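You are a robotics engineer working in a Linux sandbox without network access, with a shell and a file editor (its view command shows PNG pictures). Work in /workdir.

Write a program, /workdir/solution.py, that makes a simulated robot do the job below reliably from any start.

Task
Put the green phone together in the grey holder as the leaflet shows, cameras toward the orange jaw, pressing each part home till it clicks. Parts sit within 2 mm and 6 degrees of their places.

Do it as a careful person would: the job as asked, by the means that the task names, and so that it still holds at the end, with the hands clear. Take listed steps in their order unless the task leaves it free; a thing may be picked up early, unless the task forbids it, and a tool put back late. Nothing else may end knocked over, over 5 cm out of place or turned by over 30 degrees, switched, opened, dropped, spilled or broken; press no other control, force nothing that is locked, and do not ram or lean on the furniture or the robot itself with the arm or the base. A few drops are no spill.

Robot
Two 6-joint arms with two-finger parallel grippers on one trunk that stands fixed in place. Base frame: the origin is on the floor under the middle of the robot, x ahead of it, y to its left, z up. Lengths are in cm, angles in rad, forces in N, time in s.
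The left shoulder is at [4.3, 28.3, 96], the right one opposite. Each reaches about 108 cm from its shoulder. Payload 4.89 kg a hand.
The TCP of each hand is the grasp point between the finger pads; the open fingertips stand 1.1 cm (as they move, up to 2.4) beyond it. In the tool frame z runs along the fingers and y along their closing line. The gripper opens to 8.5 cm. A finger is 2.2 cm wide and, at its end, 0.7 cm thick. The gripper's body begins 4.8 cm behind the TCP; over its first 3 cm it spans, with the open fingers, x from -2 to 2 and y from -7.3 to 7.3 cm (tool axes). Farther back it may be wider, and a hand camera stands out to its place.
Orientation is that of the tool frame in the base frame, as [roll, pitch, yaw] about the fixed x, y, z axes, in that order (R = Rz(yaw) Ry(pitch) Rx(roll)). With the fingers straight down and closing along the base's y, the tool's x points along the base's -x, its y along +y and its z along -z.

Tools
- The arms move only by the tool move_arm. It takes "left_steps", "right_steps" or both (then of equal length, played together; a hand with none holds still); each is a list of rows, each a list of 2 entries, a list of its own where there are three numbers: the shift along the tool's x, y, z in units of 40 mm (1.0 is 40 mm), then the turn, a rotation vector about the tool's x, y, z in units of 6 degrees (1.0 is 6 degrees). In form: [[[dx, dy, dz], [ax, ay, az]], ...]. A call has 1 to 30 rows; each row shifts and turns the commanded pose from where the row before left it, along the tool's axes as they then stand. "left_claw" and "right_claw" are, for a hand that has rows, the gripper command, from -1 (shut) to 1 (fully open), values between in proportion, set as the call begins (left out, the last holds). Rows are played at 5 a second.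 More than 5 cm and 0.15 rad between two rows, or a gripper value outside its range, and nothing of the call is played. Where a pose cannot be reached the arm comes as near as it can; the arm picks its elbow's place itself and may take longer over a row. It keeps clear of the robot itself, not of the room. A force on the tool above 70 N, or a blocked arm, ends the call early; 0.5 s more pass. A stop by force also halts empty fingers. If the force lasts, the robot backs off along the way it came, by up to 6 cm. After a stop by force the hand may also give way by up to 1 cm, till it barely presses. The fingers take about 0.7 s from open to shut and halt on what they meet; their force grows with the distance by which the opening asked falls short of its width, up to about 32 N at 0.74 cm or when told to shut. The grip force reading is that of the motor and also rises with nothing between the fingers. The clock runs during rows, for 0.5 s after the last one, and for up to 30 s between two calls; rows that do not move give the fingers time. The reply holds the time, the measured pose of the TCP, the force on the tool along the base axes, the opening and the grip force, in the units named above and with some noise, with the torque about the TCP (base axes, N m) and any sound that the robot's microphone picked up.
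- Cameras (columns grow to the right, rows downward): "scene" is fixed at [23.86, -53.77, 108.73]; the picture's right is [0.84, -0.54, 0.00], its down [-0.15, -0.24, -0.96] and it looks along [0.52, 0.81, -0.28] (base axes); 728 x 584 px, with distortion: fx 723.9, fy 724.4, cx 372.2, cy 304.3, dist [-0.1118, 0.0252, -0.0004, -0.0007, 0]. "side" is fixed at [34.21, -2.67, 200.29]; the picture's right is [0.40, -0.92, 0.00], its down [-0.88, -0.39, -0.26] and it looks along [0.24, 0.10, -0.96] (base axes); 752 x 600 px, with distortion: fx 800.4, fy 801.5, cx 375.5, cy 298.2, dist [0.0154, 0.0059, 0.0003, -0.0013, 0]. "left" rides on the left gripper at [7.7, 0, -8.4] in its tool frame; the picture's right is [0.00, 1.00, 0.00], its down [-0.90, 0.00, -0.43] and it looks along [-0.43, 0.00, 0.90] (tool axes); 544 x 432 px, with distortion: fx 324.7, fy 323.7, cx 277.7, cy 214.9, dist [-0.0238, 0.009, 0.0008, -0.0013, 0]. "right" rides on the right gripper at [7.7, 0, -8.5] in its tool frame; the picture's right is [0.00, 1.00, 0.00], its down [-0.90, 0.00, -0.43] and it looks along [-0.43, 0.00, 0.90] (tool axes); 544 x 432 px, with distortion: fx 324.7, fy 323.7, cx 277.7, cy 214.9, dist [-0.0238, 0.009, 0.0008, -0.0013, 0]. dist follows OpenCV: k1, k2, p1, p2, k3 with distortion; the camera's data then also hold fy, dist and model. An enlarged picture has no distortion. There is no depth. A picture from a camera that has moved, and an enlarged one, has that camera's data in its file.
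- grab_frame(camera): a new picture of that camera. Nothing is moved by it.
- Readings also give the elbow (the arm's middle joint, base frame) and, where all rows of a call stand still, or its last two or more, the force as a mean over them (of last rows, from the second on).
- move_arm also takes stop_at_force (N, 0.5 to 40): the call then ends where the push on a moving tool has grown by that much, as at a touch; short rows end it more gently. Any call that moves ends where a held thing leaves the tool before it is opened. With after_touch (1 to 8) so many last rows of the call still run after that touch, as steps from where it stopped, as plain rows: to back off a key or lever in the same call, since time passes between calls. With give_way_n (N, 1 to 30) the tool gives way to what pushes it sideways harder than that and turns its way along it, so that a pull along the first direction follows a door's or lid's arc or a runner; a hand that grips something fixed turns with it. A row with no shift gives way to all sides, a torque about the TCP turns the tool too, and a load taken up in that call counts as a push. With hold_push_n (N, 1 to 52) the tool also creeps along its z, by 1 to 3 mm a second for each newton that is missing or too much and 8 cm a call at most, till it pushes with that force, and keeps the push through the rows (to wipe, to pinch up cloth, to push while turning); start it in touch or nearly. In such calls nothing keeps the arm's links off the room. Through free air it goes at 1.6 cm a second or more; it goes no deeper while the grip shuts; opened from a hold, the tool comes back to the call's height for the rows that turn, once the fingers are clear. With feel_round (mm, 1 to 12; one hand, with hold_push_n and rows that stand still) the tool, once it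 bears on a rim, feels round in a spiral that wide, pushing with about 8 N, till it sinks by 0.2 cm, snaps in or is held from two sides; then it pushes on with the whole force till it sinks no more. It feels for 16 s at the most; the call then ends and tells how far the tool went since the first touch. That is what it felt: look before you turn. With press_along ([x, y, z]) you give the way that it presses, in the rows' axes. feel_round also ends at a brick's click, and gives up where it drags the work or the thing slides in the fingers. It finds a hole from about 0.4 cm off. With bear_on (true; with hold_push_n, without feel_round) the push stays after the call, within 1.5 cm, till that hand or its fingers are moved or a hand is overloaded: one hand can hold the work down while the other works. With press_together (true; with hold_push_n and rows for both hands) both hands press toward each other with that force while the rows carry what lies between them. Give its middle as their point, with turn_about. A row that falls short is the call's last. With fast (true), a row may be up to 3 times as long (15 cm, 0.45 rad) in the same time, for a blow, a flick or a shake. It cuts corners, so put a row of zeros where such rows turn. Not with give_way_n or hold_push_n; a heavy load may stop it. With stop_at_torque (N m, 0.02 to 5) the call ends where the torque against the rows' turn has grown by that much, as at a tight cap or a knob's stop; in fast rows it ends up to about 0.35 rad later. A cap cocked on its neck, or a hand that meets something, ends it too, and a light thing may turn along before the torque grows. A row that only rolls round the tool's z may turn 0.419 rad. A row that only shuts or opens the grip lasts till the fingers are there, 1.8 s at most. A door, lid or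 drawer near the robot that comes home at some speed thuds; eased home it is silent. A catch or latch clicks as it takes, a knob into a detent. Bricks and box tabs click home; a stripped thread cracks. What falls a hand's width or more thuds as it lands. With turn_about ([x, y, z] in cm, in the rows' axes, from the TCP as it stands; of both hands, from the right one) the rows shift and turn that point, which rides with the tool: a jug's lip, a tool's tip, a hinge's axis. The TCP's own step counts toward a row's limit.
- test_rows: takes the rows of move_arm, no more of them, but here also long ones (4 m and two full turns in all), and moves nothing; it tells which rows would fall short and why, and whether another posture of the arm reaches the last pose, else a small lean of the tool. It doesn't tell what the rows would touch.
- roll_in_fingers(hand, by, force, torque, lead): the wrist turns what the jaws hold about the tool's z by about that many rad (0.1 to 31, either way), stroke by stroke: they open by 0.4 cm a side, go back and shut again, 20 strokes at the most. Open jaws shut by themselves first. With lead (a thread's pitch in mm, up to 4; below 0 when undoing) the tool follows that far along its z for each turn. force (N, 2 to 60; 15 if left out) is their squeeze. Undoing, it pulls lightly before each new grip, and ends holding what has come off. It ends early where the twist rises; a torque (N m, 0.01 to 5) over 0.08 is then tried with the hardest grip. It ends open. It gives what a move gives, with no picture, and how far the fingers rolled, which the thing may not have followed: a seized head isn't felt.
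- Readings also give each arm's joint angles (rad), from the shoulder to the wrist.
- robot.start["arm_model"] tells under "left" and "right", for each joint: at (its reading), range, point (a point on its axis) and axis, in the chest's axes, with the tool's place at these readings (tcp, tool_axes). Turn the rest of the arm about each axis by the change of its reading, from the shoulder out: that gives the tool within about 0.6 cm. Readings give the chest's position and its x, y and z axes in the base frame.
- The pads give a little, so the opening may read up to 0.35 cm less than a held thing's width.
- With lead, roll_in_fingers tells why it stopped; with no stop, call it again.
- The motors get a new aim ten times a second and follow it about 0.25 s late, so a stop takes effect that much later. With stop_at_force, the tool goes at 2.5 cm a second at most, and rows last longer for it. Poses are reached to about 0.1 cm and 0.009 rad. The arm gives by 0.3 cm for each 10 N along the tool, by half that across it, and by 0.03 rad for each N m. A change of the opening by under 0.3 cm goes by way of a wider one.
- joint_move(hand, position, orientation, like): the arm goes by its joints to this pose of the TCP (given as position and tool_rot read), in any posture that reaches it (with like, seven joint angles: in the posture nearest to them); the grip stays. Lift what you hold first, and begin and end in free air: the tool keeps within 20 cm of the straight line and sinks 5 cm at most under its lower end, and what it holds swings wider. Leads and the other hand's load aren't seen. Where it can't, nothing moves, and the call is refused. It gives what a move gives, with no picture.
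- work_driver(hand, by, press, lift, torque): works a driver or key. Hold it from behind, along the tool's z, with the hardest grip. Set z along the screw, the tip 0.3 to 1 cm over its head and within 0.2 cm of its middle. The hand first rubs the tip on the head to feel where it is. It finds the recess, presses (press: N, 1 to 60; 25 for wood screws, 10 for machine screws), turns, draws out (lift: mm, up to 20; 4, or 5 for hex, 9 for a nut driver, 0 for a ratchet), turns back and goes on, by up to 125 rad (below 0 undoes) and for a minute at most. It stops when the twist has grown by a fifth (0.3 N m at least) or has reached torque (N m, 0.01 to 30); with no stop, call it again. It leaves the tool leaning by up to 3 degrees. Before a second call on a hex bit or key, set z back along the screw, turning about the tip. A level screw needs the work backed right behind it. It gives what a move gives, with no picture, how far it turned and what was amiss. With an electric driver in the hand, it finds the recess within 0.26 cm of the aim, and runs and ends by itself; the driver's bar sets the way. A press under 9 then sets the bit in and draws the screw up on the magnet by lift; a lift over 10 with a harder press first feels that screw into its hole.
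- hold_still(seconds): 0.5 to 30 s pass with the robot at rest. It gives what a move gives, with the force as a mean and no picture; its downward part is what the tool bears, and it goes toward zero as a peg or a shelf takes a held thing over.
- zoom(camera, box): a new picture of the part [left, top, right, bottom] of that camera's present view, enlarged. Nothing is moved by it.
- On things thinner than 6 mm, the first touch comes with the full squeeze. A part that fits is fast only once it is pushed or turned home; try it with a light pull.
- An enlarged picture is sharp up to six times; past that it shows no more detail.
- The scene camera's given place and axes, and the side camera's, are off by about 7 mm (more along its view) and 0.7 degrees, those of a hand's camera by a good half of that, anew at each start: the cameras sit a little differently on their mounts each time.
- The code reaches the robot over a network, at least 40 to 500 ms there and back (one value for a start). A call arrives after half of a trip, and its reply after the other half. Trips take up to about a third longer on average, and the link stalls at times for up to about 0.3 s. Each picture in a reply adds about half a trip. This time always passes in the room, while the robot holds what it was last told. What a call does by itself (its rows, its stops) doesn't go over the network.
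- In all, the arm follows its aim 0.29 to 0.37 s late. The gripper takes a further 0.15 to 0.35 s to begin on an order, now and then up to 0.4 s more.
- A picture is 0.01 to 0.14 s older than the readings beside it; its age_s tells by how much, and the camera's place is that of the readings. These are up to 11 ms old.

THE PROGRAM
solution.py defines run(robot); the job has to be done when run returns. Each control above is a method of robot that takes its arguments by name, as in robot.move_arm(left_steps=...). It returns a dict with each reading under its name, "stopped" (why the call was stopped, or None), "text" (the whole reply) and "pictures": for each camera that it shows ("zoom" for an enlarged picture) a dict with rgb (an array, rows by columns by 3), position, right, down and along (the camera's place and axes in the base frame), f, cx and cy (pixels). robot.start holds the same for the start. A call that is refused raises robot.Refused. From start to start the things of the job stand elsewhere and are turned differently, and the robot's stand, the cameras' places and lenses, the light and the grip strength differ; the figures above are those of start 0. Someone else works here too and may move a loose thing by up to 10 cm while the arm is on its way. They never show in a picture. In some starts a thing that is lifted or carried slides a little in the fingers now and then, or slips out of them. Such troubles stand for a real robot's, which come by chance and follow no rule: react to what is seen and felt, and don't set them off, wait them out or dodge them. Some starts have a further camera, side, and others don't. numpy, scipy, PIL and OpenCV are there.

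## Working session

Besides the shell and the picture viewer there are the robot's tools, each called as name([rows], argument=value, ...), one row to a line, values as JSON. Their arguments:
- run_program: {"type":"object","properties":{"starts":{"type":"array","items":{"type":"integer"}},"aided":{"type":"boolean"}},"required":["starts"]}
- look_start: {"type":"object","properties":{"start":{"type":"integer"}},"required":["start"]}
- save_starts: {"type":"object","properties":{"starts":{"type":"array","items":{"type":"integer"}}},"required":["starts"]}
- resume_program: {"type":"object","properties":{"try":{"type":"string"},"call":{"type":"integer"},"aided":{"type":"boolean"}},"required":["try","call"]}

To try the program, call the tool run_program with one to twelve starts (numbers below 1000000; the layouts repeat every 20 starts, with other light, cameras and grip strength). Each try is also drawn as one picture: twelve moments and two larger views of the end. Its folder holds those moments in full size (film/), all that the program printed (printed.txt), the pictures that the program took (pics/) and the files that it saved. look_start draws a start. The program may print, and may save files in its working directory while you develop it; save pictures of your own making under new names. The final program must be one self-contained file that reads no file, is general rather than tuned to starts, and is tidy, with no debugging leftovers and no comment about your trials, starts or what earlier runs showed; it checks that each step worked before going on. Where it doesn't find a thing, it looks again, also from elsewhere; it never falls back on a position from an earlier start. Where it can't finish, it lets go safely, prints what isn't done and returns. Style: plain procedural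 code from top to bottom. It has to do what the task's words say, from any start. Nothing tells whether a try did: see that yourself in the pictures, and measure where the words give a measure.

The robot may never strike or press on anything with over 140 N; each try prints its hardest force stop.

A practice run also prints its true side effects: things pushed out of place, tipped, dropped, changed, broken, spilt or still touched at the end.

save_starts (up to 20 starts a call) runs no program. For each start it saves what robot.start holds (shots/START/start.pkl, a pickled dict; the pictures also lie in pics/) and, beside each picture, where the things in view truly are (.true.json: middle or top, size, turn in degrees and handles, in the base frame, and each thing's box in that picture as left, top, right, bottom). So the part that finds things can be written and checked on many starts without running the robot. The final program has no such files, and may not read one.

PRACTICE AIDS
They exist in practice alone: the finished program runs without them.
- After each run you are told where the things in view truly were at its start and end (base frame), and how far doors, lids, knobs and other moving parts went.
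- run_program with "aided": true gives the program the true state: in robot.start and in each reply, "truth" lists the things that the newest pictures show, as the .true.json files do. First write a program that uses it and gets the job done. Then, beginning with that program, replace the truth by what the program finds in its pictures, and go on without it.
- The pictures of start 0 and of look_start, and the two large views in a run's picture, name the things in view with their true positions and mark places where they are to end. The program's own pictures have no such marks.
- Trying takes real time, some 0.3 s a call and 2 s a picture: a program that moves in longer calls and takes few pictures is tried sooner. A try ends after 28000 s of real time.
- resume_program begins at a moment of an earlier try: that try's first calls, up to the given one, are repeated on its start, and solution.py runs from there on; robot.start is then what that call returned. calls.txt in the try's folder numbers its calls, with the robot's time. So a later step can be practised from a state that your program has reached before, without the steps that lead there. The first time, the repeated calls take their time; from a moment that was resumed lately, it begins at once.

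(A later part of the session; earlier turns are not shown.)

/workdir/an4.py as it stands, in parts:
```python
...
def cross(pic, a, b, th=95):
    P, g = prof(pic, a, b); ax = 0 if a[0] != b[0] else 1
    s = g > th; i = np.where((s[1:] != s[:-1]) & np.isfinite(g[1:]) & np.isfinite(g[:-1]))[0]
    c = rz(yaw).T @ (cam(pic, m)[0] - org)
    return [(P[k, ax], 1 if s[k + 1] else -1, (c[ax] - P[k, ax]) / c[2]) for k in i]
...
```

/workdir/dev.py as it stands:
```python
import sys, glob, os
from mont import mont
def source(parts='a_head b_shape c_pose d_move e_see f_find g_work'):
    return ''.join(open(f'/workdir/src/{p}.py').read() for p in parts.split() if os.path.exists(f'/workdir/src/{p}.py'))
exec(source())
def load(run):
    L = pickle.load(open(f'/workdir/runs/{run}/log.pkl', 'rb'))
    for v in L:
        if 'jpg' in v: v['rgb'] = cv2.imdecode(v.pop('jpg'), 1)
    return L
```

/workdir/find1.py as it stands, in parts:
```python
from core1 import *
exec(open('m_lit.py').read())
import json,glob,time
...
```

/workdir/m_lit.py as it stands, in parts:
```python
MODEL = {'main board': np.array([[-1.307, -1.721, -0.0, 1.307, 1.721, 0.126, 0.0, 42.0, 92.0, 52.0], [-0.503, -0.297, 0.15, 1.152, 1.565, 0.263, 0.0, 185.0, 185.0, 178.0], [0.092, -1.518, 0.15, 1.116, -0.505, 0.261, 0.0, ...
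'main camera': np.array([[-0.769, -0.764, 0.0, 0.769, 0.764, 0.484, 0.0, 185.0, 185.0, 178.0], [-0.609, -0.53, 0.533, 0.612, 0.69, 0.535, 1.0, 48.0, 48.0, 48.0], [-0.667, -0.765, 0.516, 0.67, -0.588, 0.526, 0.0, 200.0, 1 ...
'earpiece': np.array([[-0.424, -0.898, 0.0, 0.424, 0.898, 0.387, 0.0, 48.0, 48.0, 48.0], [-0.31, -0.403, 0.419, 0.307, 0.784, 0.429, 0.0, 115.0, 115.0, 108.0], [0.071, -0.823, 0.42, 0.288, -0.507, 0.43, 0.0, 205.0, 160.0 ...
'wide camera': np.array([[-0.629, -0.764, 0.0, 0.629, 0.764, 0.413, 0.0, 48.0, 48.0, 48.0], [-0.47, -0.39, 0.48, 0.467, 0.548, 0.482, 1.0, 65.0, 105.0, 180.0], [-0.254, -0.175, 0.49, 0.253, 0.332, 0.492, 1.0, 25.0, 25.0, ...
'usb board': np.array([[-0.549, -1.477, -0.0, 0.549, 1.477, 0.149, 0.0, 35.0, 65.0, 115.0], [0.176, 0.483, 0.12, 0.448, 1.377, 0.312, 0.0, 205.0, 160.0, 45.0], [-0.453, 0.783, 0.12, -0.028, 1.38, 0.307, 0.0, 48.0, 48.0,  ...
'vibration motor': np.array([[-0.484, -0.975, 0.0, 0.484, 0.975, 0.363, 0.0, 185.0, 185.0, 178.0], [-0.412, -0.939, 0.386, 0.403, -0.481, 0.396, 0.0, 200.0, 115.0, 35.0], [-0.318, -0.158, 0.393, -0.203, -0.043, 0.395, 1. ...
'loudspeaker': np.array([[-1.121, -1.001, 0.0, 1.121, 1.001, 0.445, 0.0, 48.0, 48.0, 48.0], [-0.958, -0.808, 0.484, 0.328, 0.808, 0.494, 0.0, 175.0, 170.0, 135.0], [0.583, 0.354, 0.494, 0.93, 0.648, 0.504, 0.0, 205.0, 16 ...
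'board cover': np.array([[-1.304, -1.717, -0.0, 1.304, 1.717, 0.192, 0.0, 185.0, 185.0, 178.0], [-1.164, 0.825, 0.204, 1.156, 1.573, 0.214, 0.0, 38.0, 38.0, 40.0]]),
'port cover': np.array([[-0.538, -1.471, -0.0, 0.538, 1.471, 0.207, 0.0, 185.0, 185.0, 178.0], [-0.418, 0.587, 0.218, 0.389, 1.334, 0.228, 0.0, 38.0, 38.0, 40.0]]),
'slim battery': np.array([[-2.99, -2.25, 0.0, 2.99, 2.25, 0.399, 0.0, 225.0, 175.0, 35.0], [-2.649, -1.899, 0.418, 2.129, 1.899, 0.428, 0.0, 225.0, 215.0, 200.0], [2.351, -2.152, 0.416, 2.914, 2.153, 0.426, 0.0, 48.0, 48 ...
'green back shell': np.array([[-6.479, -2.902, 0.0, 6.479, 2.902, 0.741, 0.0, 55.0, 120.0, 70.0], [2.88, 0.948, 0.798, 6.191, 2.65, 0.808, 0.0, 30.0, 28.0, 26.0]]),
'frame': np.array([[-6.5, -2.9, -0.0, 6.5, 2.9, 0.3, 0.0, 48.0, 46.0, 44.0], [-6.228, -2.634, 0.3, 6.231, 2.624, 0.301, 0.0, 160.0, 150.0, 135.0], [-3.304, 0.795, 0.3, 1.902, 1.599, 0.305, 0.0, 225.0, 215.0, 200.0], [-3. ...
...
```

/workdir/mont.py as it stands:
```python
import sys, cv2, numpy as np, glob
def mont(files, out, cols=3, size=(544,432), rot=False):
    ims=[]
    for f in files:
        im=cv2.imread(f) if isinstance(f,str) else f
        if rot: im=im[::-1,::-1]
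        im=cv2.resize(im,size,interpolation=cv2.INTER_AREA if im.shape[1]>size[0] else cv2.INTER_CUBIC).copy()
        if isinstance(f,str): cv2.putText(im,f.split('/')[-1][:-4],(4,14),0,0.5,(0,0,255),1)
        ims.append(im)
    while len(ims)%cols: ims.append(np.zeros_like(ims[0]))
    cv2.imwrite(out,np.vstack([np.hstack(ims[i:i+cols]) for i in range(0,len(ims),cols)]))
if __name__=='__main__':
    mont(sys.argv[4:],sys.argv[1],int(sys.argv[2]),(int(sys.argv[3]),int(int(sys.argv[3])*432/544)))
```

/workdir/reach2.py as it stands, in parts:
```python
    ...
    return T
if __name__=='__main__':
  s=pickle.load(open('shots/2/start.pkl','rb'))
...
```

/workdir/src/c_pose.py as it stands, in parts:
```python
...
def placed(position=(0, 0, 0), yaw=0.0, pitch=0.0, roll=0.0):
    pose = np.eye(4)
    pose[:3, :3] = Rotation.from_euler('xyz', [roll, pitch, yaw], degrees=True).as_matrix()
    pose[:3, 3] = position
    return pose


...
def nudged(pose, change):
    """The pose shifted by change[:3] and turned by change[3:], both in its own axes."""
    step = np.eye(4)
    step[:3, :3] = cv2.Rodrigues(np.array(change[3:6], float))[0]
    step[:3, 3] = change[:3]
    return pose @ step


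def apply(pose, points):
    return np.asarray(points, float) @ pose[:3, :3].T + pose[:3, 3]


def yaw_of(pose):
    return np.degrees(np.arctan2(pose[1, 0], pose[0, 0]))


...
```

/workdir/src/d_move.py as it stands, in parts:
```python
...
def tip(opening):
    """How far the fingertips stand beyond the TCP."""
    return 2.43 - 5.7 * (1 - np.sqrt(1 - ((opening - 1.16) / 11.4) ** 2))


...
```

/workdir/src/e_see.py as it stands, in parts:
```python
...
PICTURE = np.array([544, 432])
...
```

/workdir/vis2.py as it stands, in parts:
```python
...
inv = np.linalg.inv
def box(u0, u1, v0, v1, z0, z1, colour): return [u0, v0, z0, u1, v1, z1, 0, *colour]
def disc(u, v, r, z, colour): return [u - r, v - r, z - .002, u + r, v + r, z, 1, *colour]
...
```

View /workdir/my/t.png

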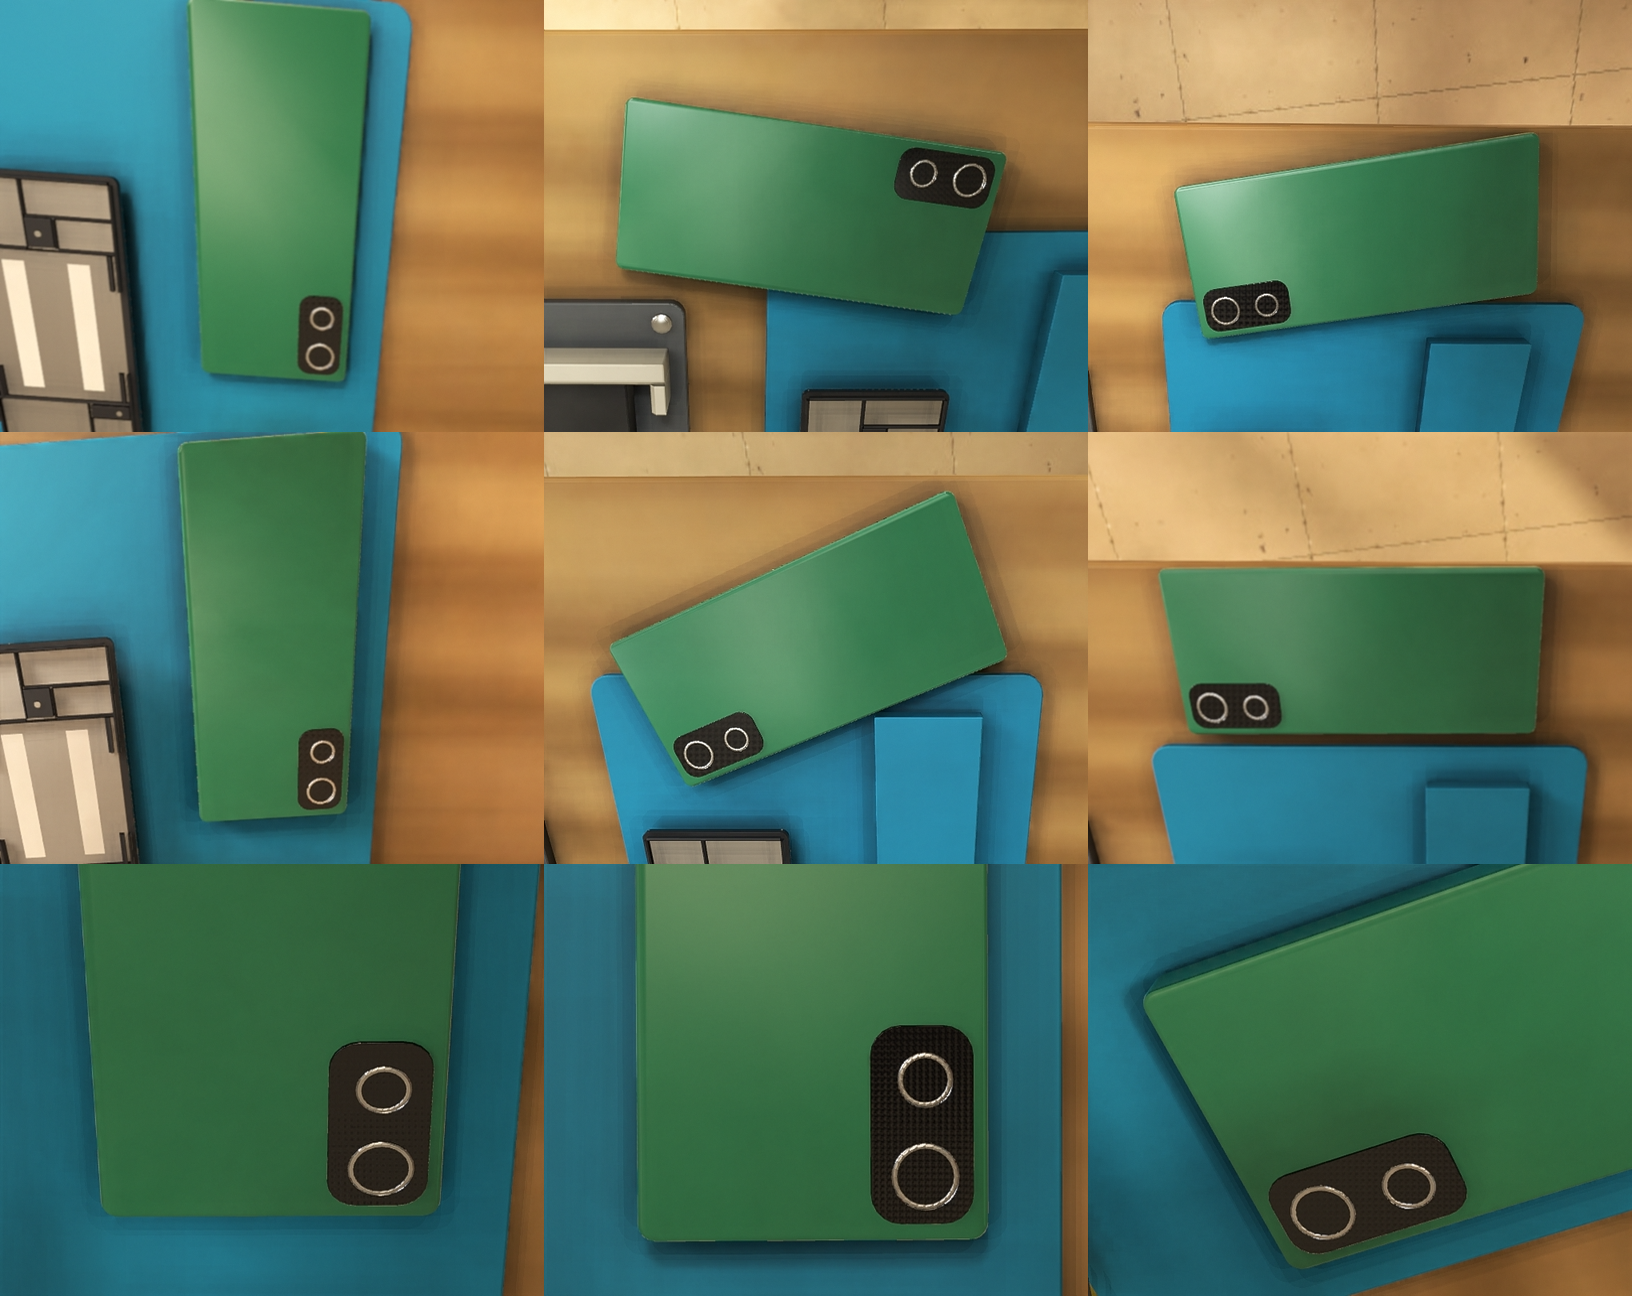

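```bash
cd /workdir/src && cat > f_find.py <<'E'


def project(view, points):
    rays = apply(inv(view['camera']), points)
    return view['centre'] + view['f'] * rays[..., :2] / rays[..., 2:]


def fingers(view):
    """The hand's own fingers, as a shape that hides things, with its pose."""
    half, end, solids = view['opening'] / 2, tip(view['opening']), []
    for sign in (1, -1):
        for x, inner, outer, back, front in ((1.15, -0.03, 0.75, 3.8, -0.03), (0.9, 0.5, 1.5, 6, 0.4), (2, 0.1, 4, 9, 3.6)):
            solids.append(block(-x, x, *sorted((sign * (half + inner), sign * (half + outer))),
                                end - back, end - front, HIDDEN))
    return np.array(solids), view['tool']


def cast(view, pixels, scene):
    """What these pixels should show: the depth, the colour, and which solid of which thing."""
    rays = np.c_[(pixels - view['centre']) / view['f'], np.ones(len(pixels))]
    rows = np.arange(len(pixels))
    depth, colour, owner = np.full(len(rows), np.inf), np.full((len(rows), 3), np.nan), np.full((len(rows), 2), -1)
    for thing, (solids, pose) in enumerate(scene):
        camera = inv(pose) @ view['camera']
        eye, way = camera[:3, 3], rays @ camera[:3, :3].T + 1e-12
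        low, high = (solids[:, :3] - eye) / way[:, None], (solids[:, 3:6] - eye) / way[:, None]
        near = np.minimum(low, high)
        enter = near.max(2)
        hit = (enter <= np.maximum(low, high).min(2)) & (enter > 0)
        for j in np.flatnonzero(solids[:, 6]):
            off_middle = eye[:2] + enter[:, j, None] * way[:, :2] - (solids[j, :2] + solids[j, 3:5]) / 2
            hit[:, j] &= norm(off_middle, axis=1) < (solids[j, 3] - solids[j, 0]) / 2
        enter[~hit] = np.inf
        first = enter.argmin(1)
        closer = enter[rows, first] < depth
        shade = np.where(near[rows, first].argmax(1) == 2, 1.0, 0.55)
        depth[closer] = enter[rows, first][closer]
        colour[closer] = (solids[first, 7:] * shade[:, None])[closer]
        owner[closer] = np.c_[np.full(len(rows), thing), first][closer]
    return depth, colour, owner


# ---------------------------------------------------------------- fitting a shape's edges

def outline(solids, spacing):
    """Points along the level edges: their solid, their place in it as fractions, the edge's direction.

    The sides of bright solids mirror what is round them, so only their upper edges count."""
    found = []
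    for j, solid in enumerate(solids):
        size = solid[3:6] - solid[:3]
        if solid[6]:
            for angle in np.linspace(0, 2 * np.pi, int(np.pi * size[0] / spacing) + 4, endpoint=False):
                found.append([j, (1 + np.cos(angle)) / 2, (1 + np.sin(angle)) / 2, 1, -np.sin(angle), np.cos(angle), 0])
            continue
        for level in (1, 0) if size[2] > 0.05 and solid[7:].max() < BRIGHT else (1,):
            for axis in (0, 1):
                count = round(size[axis] / spacing)
                for part in (np.arange(count) + 1) / (count + 1):
                    for side in (0, 1):
                        found.append([j, *((side, part) if axis else (part, side)), level, 1 - axis, axis, 0])
    found = np.array(found)
    return found[:, 0].astype(int), found[:, 1:4], found[:, 4:]


def match_edges(view, solids, pose, others, reach):
    """For each edge point that should be visible, the nearest fitting edge within reach (cm) in the picture."""
    scale = view['f'] / apply(inv(view['camera']), pose[:3, 3])[2]
    reach = max(2, round(reach * scale))
    solid, fraction, along = outline(solids, 6 / scale)
    points = solids[solid, :3] + fraction * (solids[solid, 3:6] - solids[solid, :3])
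    pixels = project(view, apply(pose, points))
    along = project(view, apply(pose, points + 0.01 * along)) - pixels
    along /= norm(along, axis=1)[:, None]
    across = along[:, ::-1] * [1, -1]
    depth = apply(inv(view['camera']) @ pose, points)[:, 2]

    scene = [(solids, pose), fingers(view)] + others
    sides = [cast(view, pixels + step * across, scene) for step in (0.6, -0.6)]
    own = [(owner[:, 0] == 0) & (owner[:, 1] == solid) & (abs(far - depth) < 0.06 + 3 / scale) for far, _, owner in sides]
    clear = [(far > depth - 0.3) & ~(colour[:, 0] < 0) for far, colour, _ in sides]
    step = sides[0][1] - sides[1][1]
    unknown = np.isnan(step[:, 0])
    contrast = norm(np.nan_to_num(step), axis=1)
    shows = ((own[0] != own[1]) | (own[0] & (solids[solid, 7:].max(1) >= BRIGHT))) & clear[0] & clear[1]
    shows &= (unknown | (contrast > 35)) & ((pixels > 4) & (pixels < PICTURE - 5)).all(1)
    if not shows.any():
        return None
    points, pixels, along, across, step, unknown, contrast = (
        a[shows] for a in (points, pixels, along, across, step, unknown, contrast))

    image = cv2.GaussianBlur(view['rgb'].astype(np.float32), (0, 0), 0.9)
    offsets = np.arange(-reach - 1.5, reach + 1.6, 0.5)
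    profile = 0
    for slide in (-1.5, 0, 1.5):
        at = (pixels[:, None] + offsets[:, None] * across[:, None] + slide * along[:, None]).astype(np.float32)
        profile = profile + cv2.remap(image, at, None, cv2.INTER_LINEAR, borderMode=cv2.BORDER_REPLICATE) / 3
    slope = (profile[:, 4:] - profile[:, :-4]) / 2
    expected = np.nan_to_num(step) / np.maximum(contrast, 1)[:, None]
    strength = np.where(unknown[:, None], norm(slope, axis=2), (slope * expected[:, None]).sum(2))
    peak = (strength[:, 1:-1] >= strength[:, :-2]) & (strength[:, 1:-1] > strength[:, 2:])
    offsets = offsets[3:-3]
    best = (np.sqrt(np.maximum(strength[:, 1:-1], 0)) * peak * np.exp(-0.5 * (offsets / reach) ** 2)).argmax(1)
    rows = np.arange(len(best))
    before, top, after = (strength[rows, best + k] for k in range(3))
    offset = offsets[best] + 0.25 * (before - after) / np.minimum(before - 2 * top + after, -1e-6)
    found = peak[rows, best] & (top > 2.5)
    return dict(points=points, across=across, offset=np.where(found, offset, np.inf), softness=max(0.6, reach / 4),
                solid=solid[shows], fraction=fraction[shows], pixels=pixels, #D
                marked=~unknown)


def edge_slopes(view, pose, edges):
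    """How the edge points move across their edges, in pixels, when the thing or the camera is nudged."""
    relative = inv(view['camera']) @ pose
    rays = apply(relative, edges['points'])
    pull = np.c_[edges['across'], -(edges['across'] * rays[:, :2]).sum(1) / rays[:, 2]] * view['f'] / rays[:, 2:]
    own = pull @ relative[:3, :3]
    return np.c_[own, np.cross(edges['points'], own)], -np.c_[pull, np.cross(rays, pull)]


def fit(views, solids, guess, doubt, reach, others=(), mount=None):
    """The pose at which the shape's edges lie on those of the pictures, and the share of them that do.

    doubt: how far the guess may be off, in cm and rad along its own axes. With a hand's mount given,
    the camera's place on the hand is fitted too, and the mount is changed to it."""
    cameras = [view['camera'] for view in views]
    doubt = np.r_[doubt, np.repeat([0.4, 0.01], 3) * (mount is not None), np.full(3 * len(views), 0.013)]
    state = np.zeros(len(doubt))
    reaches_tried = [reach, 0.7 * reach, 0.45 * reach, 0.25 * reach, 0.12 * reach, 0, 0]
    for attempt, reach in enumerate(reaches_tried):
        change = state * doubt
        pose = nudged(guess, change[:6])
        slopes, offsets, softness, marked = [], [], [], []
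        for i, view in enumerate(views):
            own = slice(12 + 3 * i, 15 + 3 * i)
            view = dict(view, camera=nudged(cameras[i], change[6:12] + np.r_[change[own], 0, 0, 0]))
            edges = match_edges(view, solids, pose, list(others), reach)
            views[i]['edges'] = edges #D
            if edges is None:
                return guess, 0.0
            slope = np.zeros((len(edges['offset']), len(doubt)))
            slope[:, :6], slope[:, 6:12] = edge_slopes(view, pose, edges)
            slope[:, own] = slope[:, 6:9]
            slopes.append(slope * doubt)
            offsets.append(edges['offset'])
            softness.append(np.full(len(slope), edges['softness']))
            marked.append(edges['marked'])
        if attempt == len(reaches_tried) - 1:
            break
        slopes, offsets, softness = np.vstack(slopes), np.concatenate(offsets), np.concatenate(softness)
        found = np.isfinite(offsets)
        slopes, offsets, softness, step = slopes[found], offsets[found], softness[found], np.zeros(len(doubt))
        for _ in range(12):
            weight = 0.25 / (softness ** 2 + (slopes @ step - offsets) ** 2)
            step = np.linalg.solve(slopes.T @ (slopes * weight[:, None]) + np.eye(len(doubt)),
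                                   slopes.T @ (weight * offsets) - state)
        state += step
    if mount is not None:
        mount += change[6:12]
    shares = [np.mean(abs(offset[chosen]) < 1.2) for offset, mark in zip(offsets, marked)
              for chosen in (mark, np.ones_like(mark)) if chosen.sum() > 10]
    return pose, min(shares, default=0.0)


# ---------------------------------------------------------------- matching a shape's sketch

def steps_of(rgb):
    """The picture's changes of colour along both of its axes, evened out in strength."""
    image = np.log(cv2.GaussianBlur(rgb.astype(np.float32), (0, 0), 0.8) + 25)
    dx, dy = cv2.Sobel(image, -1, 1, 0) / 8, cv2.Sobel(image, -1, 0, 1) / 8
    strength = np.sqrt((dx ** 2 + dy ** 2).sum(2, keepdims=True) + 0.06 ** 2)
    return dx / strength, dy / strength


def sketch(solids, yaw, slant, scale, side):
    """The shape as it looks in a picture flattened onto the level of its top, and the pixels it covers."""
    image, mask = np.zeros((3 * side, 3 * side, 3), np.uint8), np.zeros((3 * side, 3 * side), np.uint8)
    circle = np.exp(1j * np.linspace(0, 2 * np.pi, 20))
    for solid in solids[np.argsort(solids[:, 5], kind='stable')]:
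        corners = solid[[[0, 1], [3, 1], [3, 4], [0, 4]]]
        if solid[6]:
            corners = corners.mean(0) + np.c_[circle.real, circle.imag] * (solid[3] - solid[0]) / 2
        corners = corners @ placed(yaw=yaw)[:2, :2].T
        foot, top = (np.int32(48 * (scale * (corners + slant * (z - solids[:, 5].max()))[:, ::-1] + side / 2) - 8)
                     for z in solid[[2, 5]])
        hull = cv2.convexHull(np.r_[foot, top])
        cv2.fillConvexPoly(mask, hull, 255, shift=4)
        cv2.fillConvexPoly(image, hull, (0.7 * solid[7:]).tolist(), shift=4)
        cv2.fillConvexPoly(image, top, solid[7:].tolist(), shift=4)
    image, mask = (cv2.resize(a, (side, side), interpolation=cv2.INTER_AREA) for a in (image, mask))
    return image, mask.astype(np.float32) / 255


def candidates(view, solids, middle, radius, yaws, count=1):
    """The likeliest poses of the shape, upright, within radius of middle and at its height, each with its score."""
    top, length = solids[:, 5].max(), 2 * np.hypot(*solids[0, 3:5])
    ray = middle - view['camera'][:3, 3]
    sharpness = view['f'] / norm(ray)
    scale = min(np.clip(60 / length, 4, 22), sharpness)
    side = int(scale * (length + 2 * top) + 6) | 1
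    half = int(radius * scale) + side // 2
    x, y = np.meshgrid(*(at + np.arange(-half, half + 1) / scale for at in middle[:2]), indexing='ij')
    pixels = project(view, np.dstack([x, y, np.full_like(x, middle[2] + top)])).astype(np.float32)
    flat = cv2.remap(cv2.GaussianBlur(view['rgb'], (0, 0), 0.4 * sharpness / scale), pixels, None, cv2.INTER_LINEAR,
                     borderMode=cv2.BORDER_REPLICATE)
    dx, dy = steps_of(flat)
    layers = np.dstack([dx, dy, (dx ** 2 - dy ** 2).sum(2), (2 * dx * dy).sum(2), (dx ** 2 + dy ** 2).sum(2)])
    layers *= ((pixels > 0) & (pixels < PICTURE - 1)).all(2, keepdims=True)
    padded = (fft.next_fast_len(len(x), real=True),) * 2
    spectrum = fft.rfft2(layers, padded, axes=(0, 1))
    span = len(x) - side + 1
    best, best_yaw = np.full((span, span), -1.0), np.zeros((span, span))
    for yaw in yaws:
        image, mask = sketch(solids, yaw, -ray[:2] / ray[2], scale, side)
        dx, dy = steps_of(image)
        busy, inner = (dx ** 2 + dy ** 2).sum(2), cv2.erode(mask, np.ones((3, 3))) ** 4
        pattern = np.dstack([dx, dy]) * inner[..., None] / (busy * inner).sum()
        rx, ry = (cv2.Sobel(cv2.GaussianBlur(mask, (0, 0), 0.8), -1, *order) for order in ((1, 0), (0, 1)))
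        rim = np.dstack([rx ** 2 - ry ** 2, 2 * rx * ry]) / (np.hypot(rx, ry)[..., None] + 1e-6) / np.hypot(rx, ry).sum()
        plain = inner * (1 - cv2.dilate(busy, np.ones((3, 3)))) ** 2
        template = np.dstack([0.6 * pattern, 0.4 * rim, -0.3 * plain / (plain.sum() + 10)]).astype(np.float32)
        score = fft.irfft2((spectrum * fft.rfft2(template, padded, axes=(0, 1)).conj()).sum(2), padded)[:span, :span]
        best_yaw[score > best] = yaw
        best = np.maximum(best, score)
    peaks = np.argwhere(best == cv2.dilate(best, np.ones((side // 2, side // 2))))
    peaks = peaks[np.argsort(-best[tuple(peaks.T)])[:count]]
    return [(best[i, j], placed([x[i + side // 2, 0], y[0, j + side // 2], middle[2]], best_yaw[i, j])) for i, j in peaks]
E
cd ..; cat > shapes_io.py <<'E'
import numpy as np, pickle
COL = dict(BLACK=(46,45,44), INK=(28,27,26), SILVER=(185,182,172), GREY=(120,116,108), STEEL=(92,92,92), FLOOR=(160,150,135), WHITE=(225,215,200), GOLD=(205,155,40), ORANGE=(220,110,30), YELLOW=(225,180,35), BEIGE=(175,160,125), BOARD_GREEN=(42,92,52), BOARD_BLUE=(35,65,115), LENS_BLUE=(55,85,150), SHELL_GREEN=(55,125,72))
def cname(c): return min(COL, key=lambda k: np.linalg.norm(np.array(COL[k]) - c))
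def write(M, path='/workdir/src/b_shape.py'):
    out = ['', '', '# ---------------------------------------------------------------- shapes', '']
    out += ['%s = %r' % kv for kv in COL.items()] + ['HIDDEN = (-1, -1, -1)', 'BRIGHT = 118', '', '',
    'def block(u0, u1, v0, v1, z0, z1, colour):', '    return [u0, v0, z0, u1, v1, z1, 0, *colour]', '', '',
    'def body(half_u, half_v, z, colour):', '    return block(-half_u, half_u, -half_v, half_v, 0, z, colour)', '', '',
    'def patch(u0, u1, v0, v1, z, colour):', '    return block(u0, u1, v0, v1, z - 0.002, z, colour)', '', '',
    'def disc(u, v, radius, z, colour):', '    return [u - radius, v - radius, z - 0.002, u + radius, v + radius, z, 1, *colour]', '', '', 'SHAPES = {']
    f = lambda *a: ', '.join('%g' % (round(float(x), 3) + 0) for x in a)
    for k, S in M.items():
        out.append("    %r: np.array([" % k)
        for j, s in enumerate(S):
            c = cname(s[7:])
            if j == 0: t = 'body(%s, %s)' % (f(s[3], s[4], s[5]), c)
            elif s[6]: t = 'disc(%s, %s)' % (f((s[0]+s[3])/2, (s[1]+s[4])/2, (s[3]-s[0])/2, s[5]), c)
            elif s[5] - s[2] < .05: t = 'patch(%s, %s)' % (f(s[0], s[3], s[1], s[4], s[5]), c)
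            else: t = 'block(%s, %s)' % (f(s[0], s[3], s[1], s[4], s[2], s[5]), c)
            out.append('        ' + t + (',' if j < len(S) - 1 else ']),'))
    open(path, 'w').write('\n'.join(out) + '\n}\n')
if __name__ == '__main__':
    exec(open('m_lit.py').read())
    M = {'holder': MODEL['holder'], 'frame': MODEL['frame']}
    for a, b in (('main board',)*2, ('earpiece',)*2, ('main camera',)*2, ('wide camera',)*2, ('usb board',)*2, ('vibration motor',)*2, ('loudspeaker',)*2, ('battery', 'slim battery'), ('board cover',)*2, ('port cover',)*2, ('back shell', 'green back shell')): M[a] = MODEL[b].copy()
    for k, dz in (('main board', .06), ('main camera', .03), ('vibration motor', .02), ('loudspeaker', .01), ('battery', .03)):
        M[k][:, 5] += dz; M[k][1:, 2] += dz
    M['main camera'][0, 5] = .54; M['vibration motor'][0, 5] = .395; M['battery'][0, 5] = .44
    M['main board'][1:, 2] = M['main board'][0, 5]; M['usb board'][1:, 2] = M['usb board'][0, 5]
    M['frame'][:, 5] += .04; M['frame'][1:, 2] += .04
    M['back shell'][1, 5] = .79; M['back shell'][1, 2] = .788
    write(M)
E
python shapes_io.py; sed -n 40,75p src/b_shape.py
cat > t_cal.py <<'E'
from dev import *
RUNS=[f'017_start{s}' for s in (36,39,37,29,24,32)]
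def recam(vs, mount):
    for v in vs: v['camera']=nudged(v['given'],mount)
def show(v, scale=1):
    im=cv2.resize(v['rgb'][:,:,::-1],None,fx=scale,fy=scale,interpolation=cv2.INTER_CUBIC).copy(); m=v.get('edges')
    if m:
        for q,e in zip(m['pixels'],abs(m['offset'])): cv2.circle(im,tuple(int(round(16*((a+.5)*scale-.5))) for a in q),16,(0,255,0) if e<.6 else (0,255,255) if e<1.2 else (0,0,255),-1,cv2.LINE_AA,4)
    return im
if __name__=='__main__':
  for run in RUNS:
    L=load(run)
    for side in ('left','right'):
        t=time.time()
        V=[v for v in L if v['side']==side]
        c=candidates(V[0],SHAPES['holder'],np.array([80,5,74.]),25,range(0,360,6),2); H=c[0][1]
        vs=[v for v in V if v['tag'].startswith('holder')]
        H=candidates(vs[0],SHAPES['holder'],H[:3,3],2,yaw_of(H)+np.arange(-6,7,2))[0][1]
        m=np.zeros(6); H,q=fit(vs[:4],SHAPES['holder'],H,[1,1,1,0,0,.05],.6,mount=m); recam(V,m); m1=m.copy()
        H,q2=fit(vs,SHAPES['holder'],H,[1,1,1,0,0,.05],.15,mount=m); recam(V,m)
        print(run,side,[round(a[0],2) for a in c],H[:3,3],round(yaw_of(H),2),round(q,2),round(q2,2),m1[:3],m[:3],m[3:]*1e3,round(time.time()-t,1))
        if side=='left':
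            fs=[v for v in V if v['tag']=='bare phone frame']; T=placed([*fs[0]['truth']['centre'][:2],75.2],fs[0]['truth']['yaw']+90)
            m2=m.copy(); T,q=fit(fs,SHAPES['frame'],T,[1,1,1,0,0,.05],.2,mount=m2); print('    frame',T[:3,3],round(q,2),m2[:3],m2[3:]*1e3)
  mont([show(v) for v in vs[:3]+vs[4:7]+fs[:3]],'my/t.png',3)
E
python t_cal.py
```

```text
SHAPES = {
    'holder': np.array([
        body(9.3, 4.2, 0.6, STEEL),
        block(-6.5, 6.5, -1.93, 1.93, 0.6, 2, BLACK),
        block(6.53, 7.41, -3.49, 3.49, 0.6, 2.15, ORANGE),
        block(6.68, 7.41, -3.49, 3.49, 2.15, 2.3, ORANGE),
        block(5.3, 6.53, 2.93, 3.49, 0.6, 2.15, ORANGE),
        block(5.3, 6.53, 3.08, 3.49, 2.15, 2.3, ORANGE),
        block(5.3, 6.53, -3.49, -2.93, 0.6, 2.15, ORANGE),
        block(5.3, 6.53, -3.49, -3.08, 2.15, 2.3, ORANGE),
        block(-7.41, -6.53, -3.49, 3.49, 0.6, 2.15, WHITE),
        block(-7.41, -6.68, -3.49, 3.49, 2.15, 2.3, WHITE),
        block(-6.53, -5.3, 2.93, 3.49, 0.6, 2.15, WHITE),
        block(-6.53, -5.3, 3.08, 3.49, 2.15, 2.3, WHITE),
        block(-6.53, -5.3, -3.49, -2.93, 0.6, 2.15, WHITE),
        block(-6.53, -5.3, -3.49, -3.08, 2.15, 2.3, WHITE)]),
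    'frame': np.array([
        body(6.5, 2.9, 0.34, BLACK),
        patch(-6.228, 6.231, -2.634, 2.624, 0.341, FLOOR),
        patch(-3.304, 1.902, 0.795, 1.599, 0.345, WHITE),
        patch(-3.305, 1.902, -1.606, -0.802, 0.345, WHITE),
        block(6.232, 6.348, -2.63, 2.63, 0.34, 0.467, BLACK),
        block(-6.34, -6.229, -2.63, 2.63, 0.34, 0.518, BLACK),
        block(1, 6.23, 2.625, 2.74, 0.34, 0.53, BLACK),
        block(1, 6.23, -2.74, -2.633, 0.34, 0.53, BLACK),
        block(-6.23, -2.4, 2.619, 2.74, 0.34, 0.51, BLACK),
        block(-6.23, -2.4, -2.74, -2.632, 0.34, 0.524, BLACK),
        block(2.332, 2.47, -2.63, 2.63, 0.34, 0.479, BLACK),
        block(-3.873, -3.731, -2.63, 2.63, 0.34, 0.459, BLACK),
        block(2.46, 6.23, 0.878, 1.016, 0.34, 0.476, BLACK),
        block(4.486, 4.622, 1, 2.63, 0.34, 0.479, BLACK),
        block(5.166, 5.303, -2.63, 0.88, 0.34, 0.479, BLACK),
        block(-5.055, -4.91, -0.41, 2.63, 0.34, 0.454, BLACK),
        block(-6.23, -3.86, -0.541, -0.404, 0.34, 0.471, BLACK),
        block(1.001, 2.34, 2.294, 2.502, 0.34, 0.468, BLACK),
        block(1.001, 2.34, -2.493, -2.296, 0.34, 0.437, BLACK),
017_start36 left [np.float64(0.48), np.float64(0.18)] [90.032 -5.023 73.948] -0.08 0.54 0.38 [-0.053  0.247 -0.075] [ 0.006  0.207 -0.037] [-3.966 -2.691 -3.457] 4.1
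    frame [89.654  5.139 75.215] 0.87 [ 0.021  0.214 -0.074] [-4.31  -3.934 -1.435]
017_start36 right [np.float64(0.48), np.float64(0.18)] [90.026 -5.008 73.97 ] -0.13 0.57 0.33 [-0.072  0.298 -0.216] [-0.049  0.281 -0.22 ] [ 4.769 -7.361 -2.359] 3.9
017_start39 left [np.float64(0.53), np.float64(0.16)] [84.985  9.975 73.977] -0.13 0.58 0.4 [0.572 0.115 0.368] [0.622 0.105 0.352] [-3.835 -9.577  1.008] 3.4
    frame [85.551 21.752 75.211] 0.92 [0.613 0.099 0.338] [-4.028 -7.351 -2.309]
017_start39 right [np.float64(0.47), np.float64(0.17)] [85.302  9.718 74.075] 1.17 0.24 0.19 [-0.025  0.373 -0.584] [-0.034  0.259 -0.733] [  5.295  16.219 -19.23 ] 3.2
017_start37 left [np.float64(0.52), np.float64(0.17)] [84.955  5.033 73.92 ] 0.04 0.56 0.55 [-0.085 -0.452 -0.73 ] [-0.185 -0.524 -0.727] [ -0.506   4.647 -11.529] 3.1
    frame [85.454 16.814 75.195] 0.89 [-0.222 -0.55  -0.79 ] [ -2.625   6.161 -13.506]
017_start37 right [np.float64(0.53), np.float64(0.18)] [84.968  5.037 73.921] 0.43 0.56 0.34 [ 0.283 -0.083 -0.272] [ 0.331 -0.048 -0.34 ] [-1.267  5.076  2.613] 3.1
017_start29 left [np.float64(0.45), np.float64(0.21)] [74.999 14.96  73.928] -0.1 0.57 0.29 [0.008 0.078 0.565] [-0.018  0.019  0.559] [ 2.48   3.872 -0.47 ] 3.1
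    frame [75.678 27.624 75.186] 0.91 [-0.02  -0.012  0.52 ] [ 1.467  4.541 -0.389]
017_start29 right [np.float64(0.46), np.float64(0.21)] [74.999 14.972 73.934] 0.12 0.53 0.41 [-0.118 -0.007 -0.077] [-0.109 -0.045 -0.06 ] [-1.684 -2.488 -3.656] 3.6
017_start24 left [np.float64(0.31), np.float64(0.17)] [69.975 -5.    73.919] -0.02 0.57 0.41 [ 0.442 -0.082  0.363] [ 0.385 -0.097  0.345] [ 0.059 -4.473 -4.344] 3.6
    frame [70.475  6.804 75.17 ] 0.91 [ 0.359 -0.13   0.313] [-1.115 -2.985 -6.748]
017_start24 right [np.float64(0.29), np.float64(0.17)] [69.976 -5.01  73.897] -0.19 0.54 0.35 [0.227 0.452 0.091] [0.256 0.451 0.132] [ 3.345 -7.353 -0.777] 3.2
017_start32 left [np.float64(0.46), np.float64(0.2)] [75.017  9.987 73.93 ] -0.16 0.61 0.31 [ 0.151 -0.006  0.297] [ 0.177 -0.144  0.301] [ 0.712 -2.947  0.305] 3.4
    frame [75.534 21.796 75.21 ] 0.85 [ 0.16  -0.124  0.265] [-0.09  -1.961  0.097]
017_start32 right [np.float64(0.48), np.float64(0.14)] [75.022  9.996 73.92 ] -0.05 0.64 0.36 [ 0.075 -0.417  0.399] [ 0.059 -0.44   0.356] [-4.907 -1.753  4.717] 3.6
```

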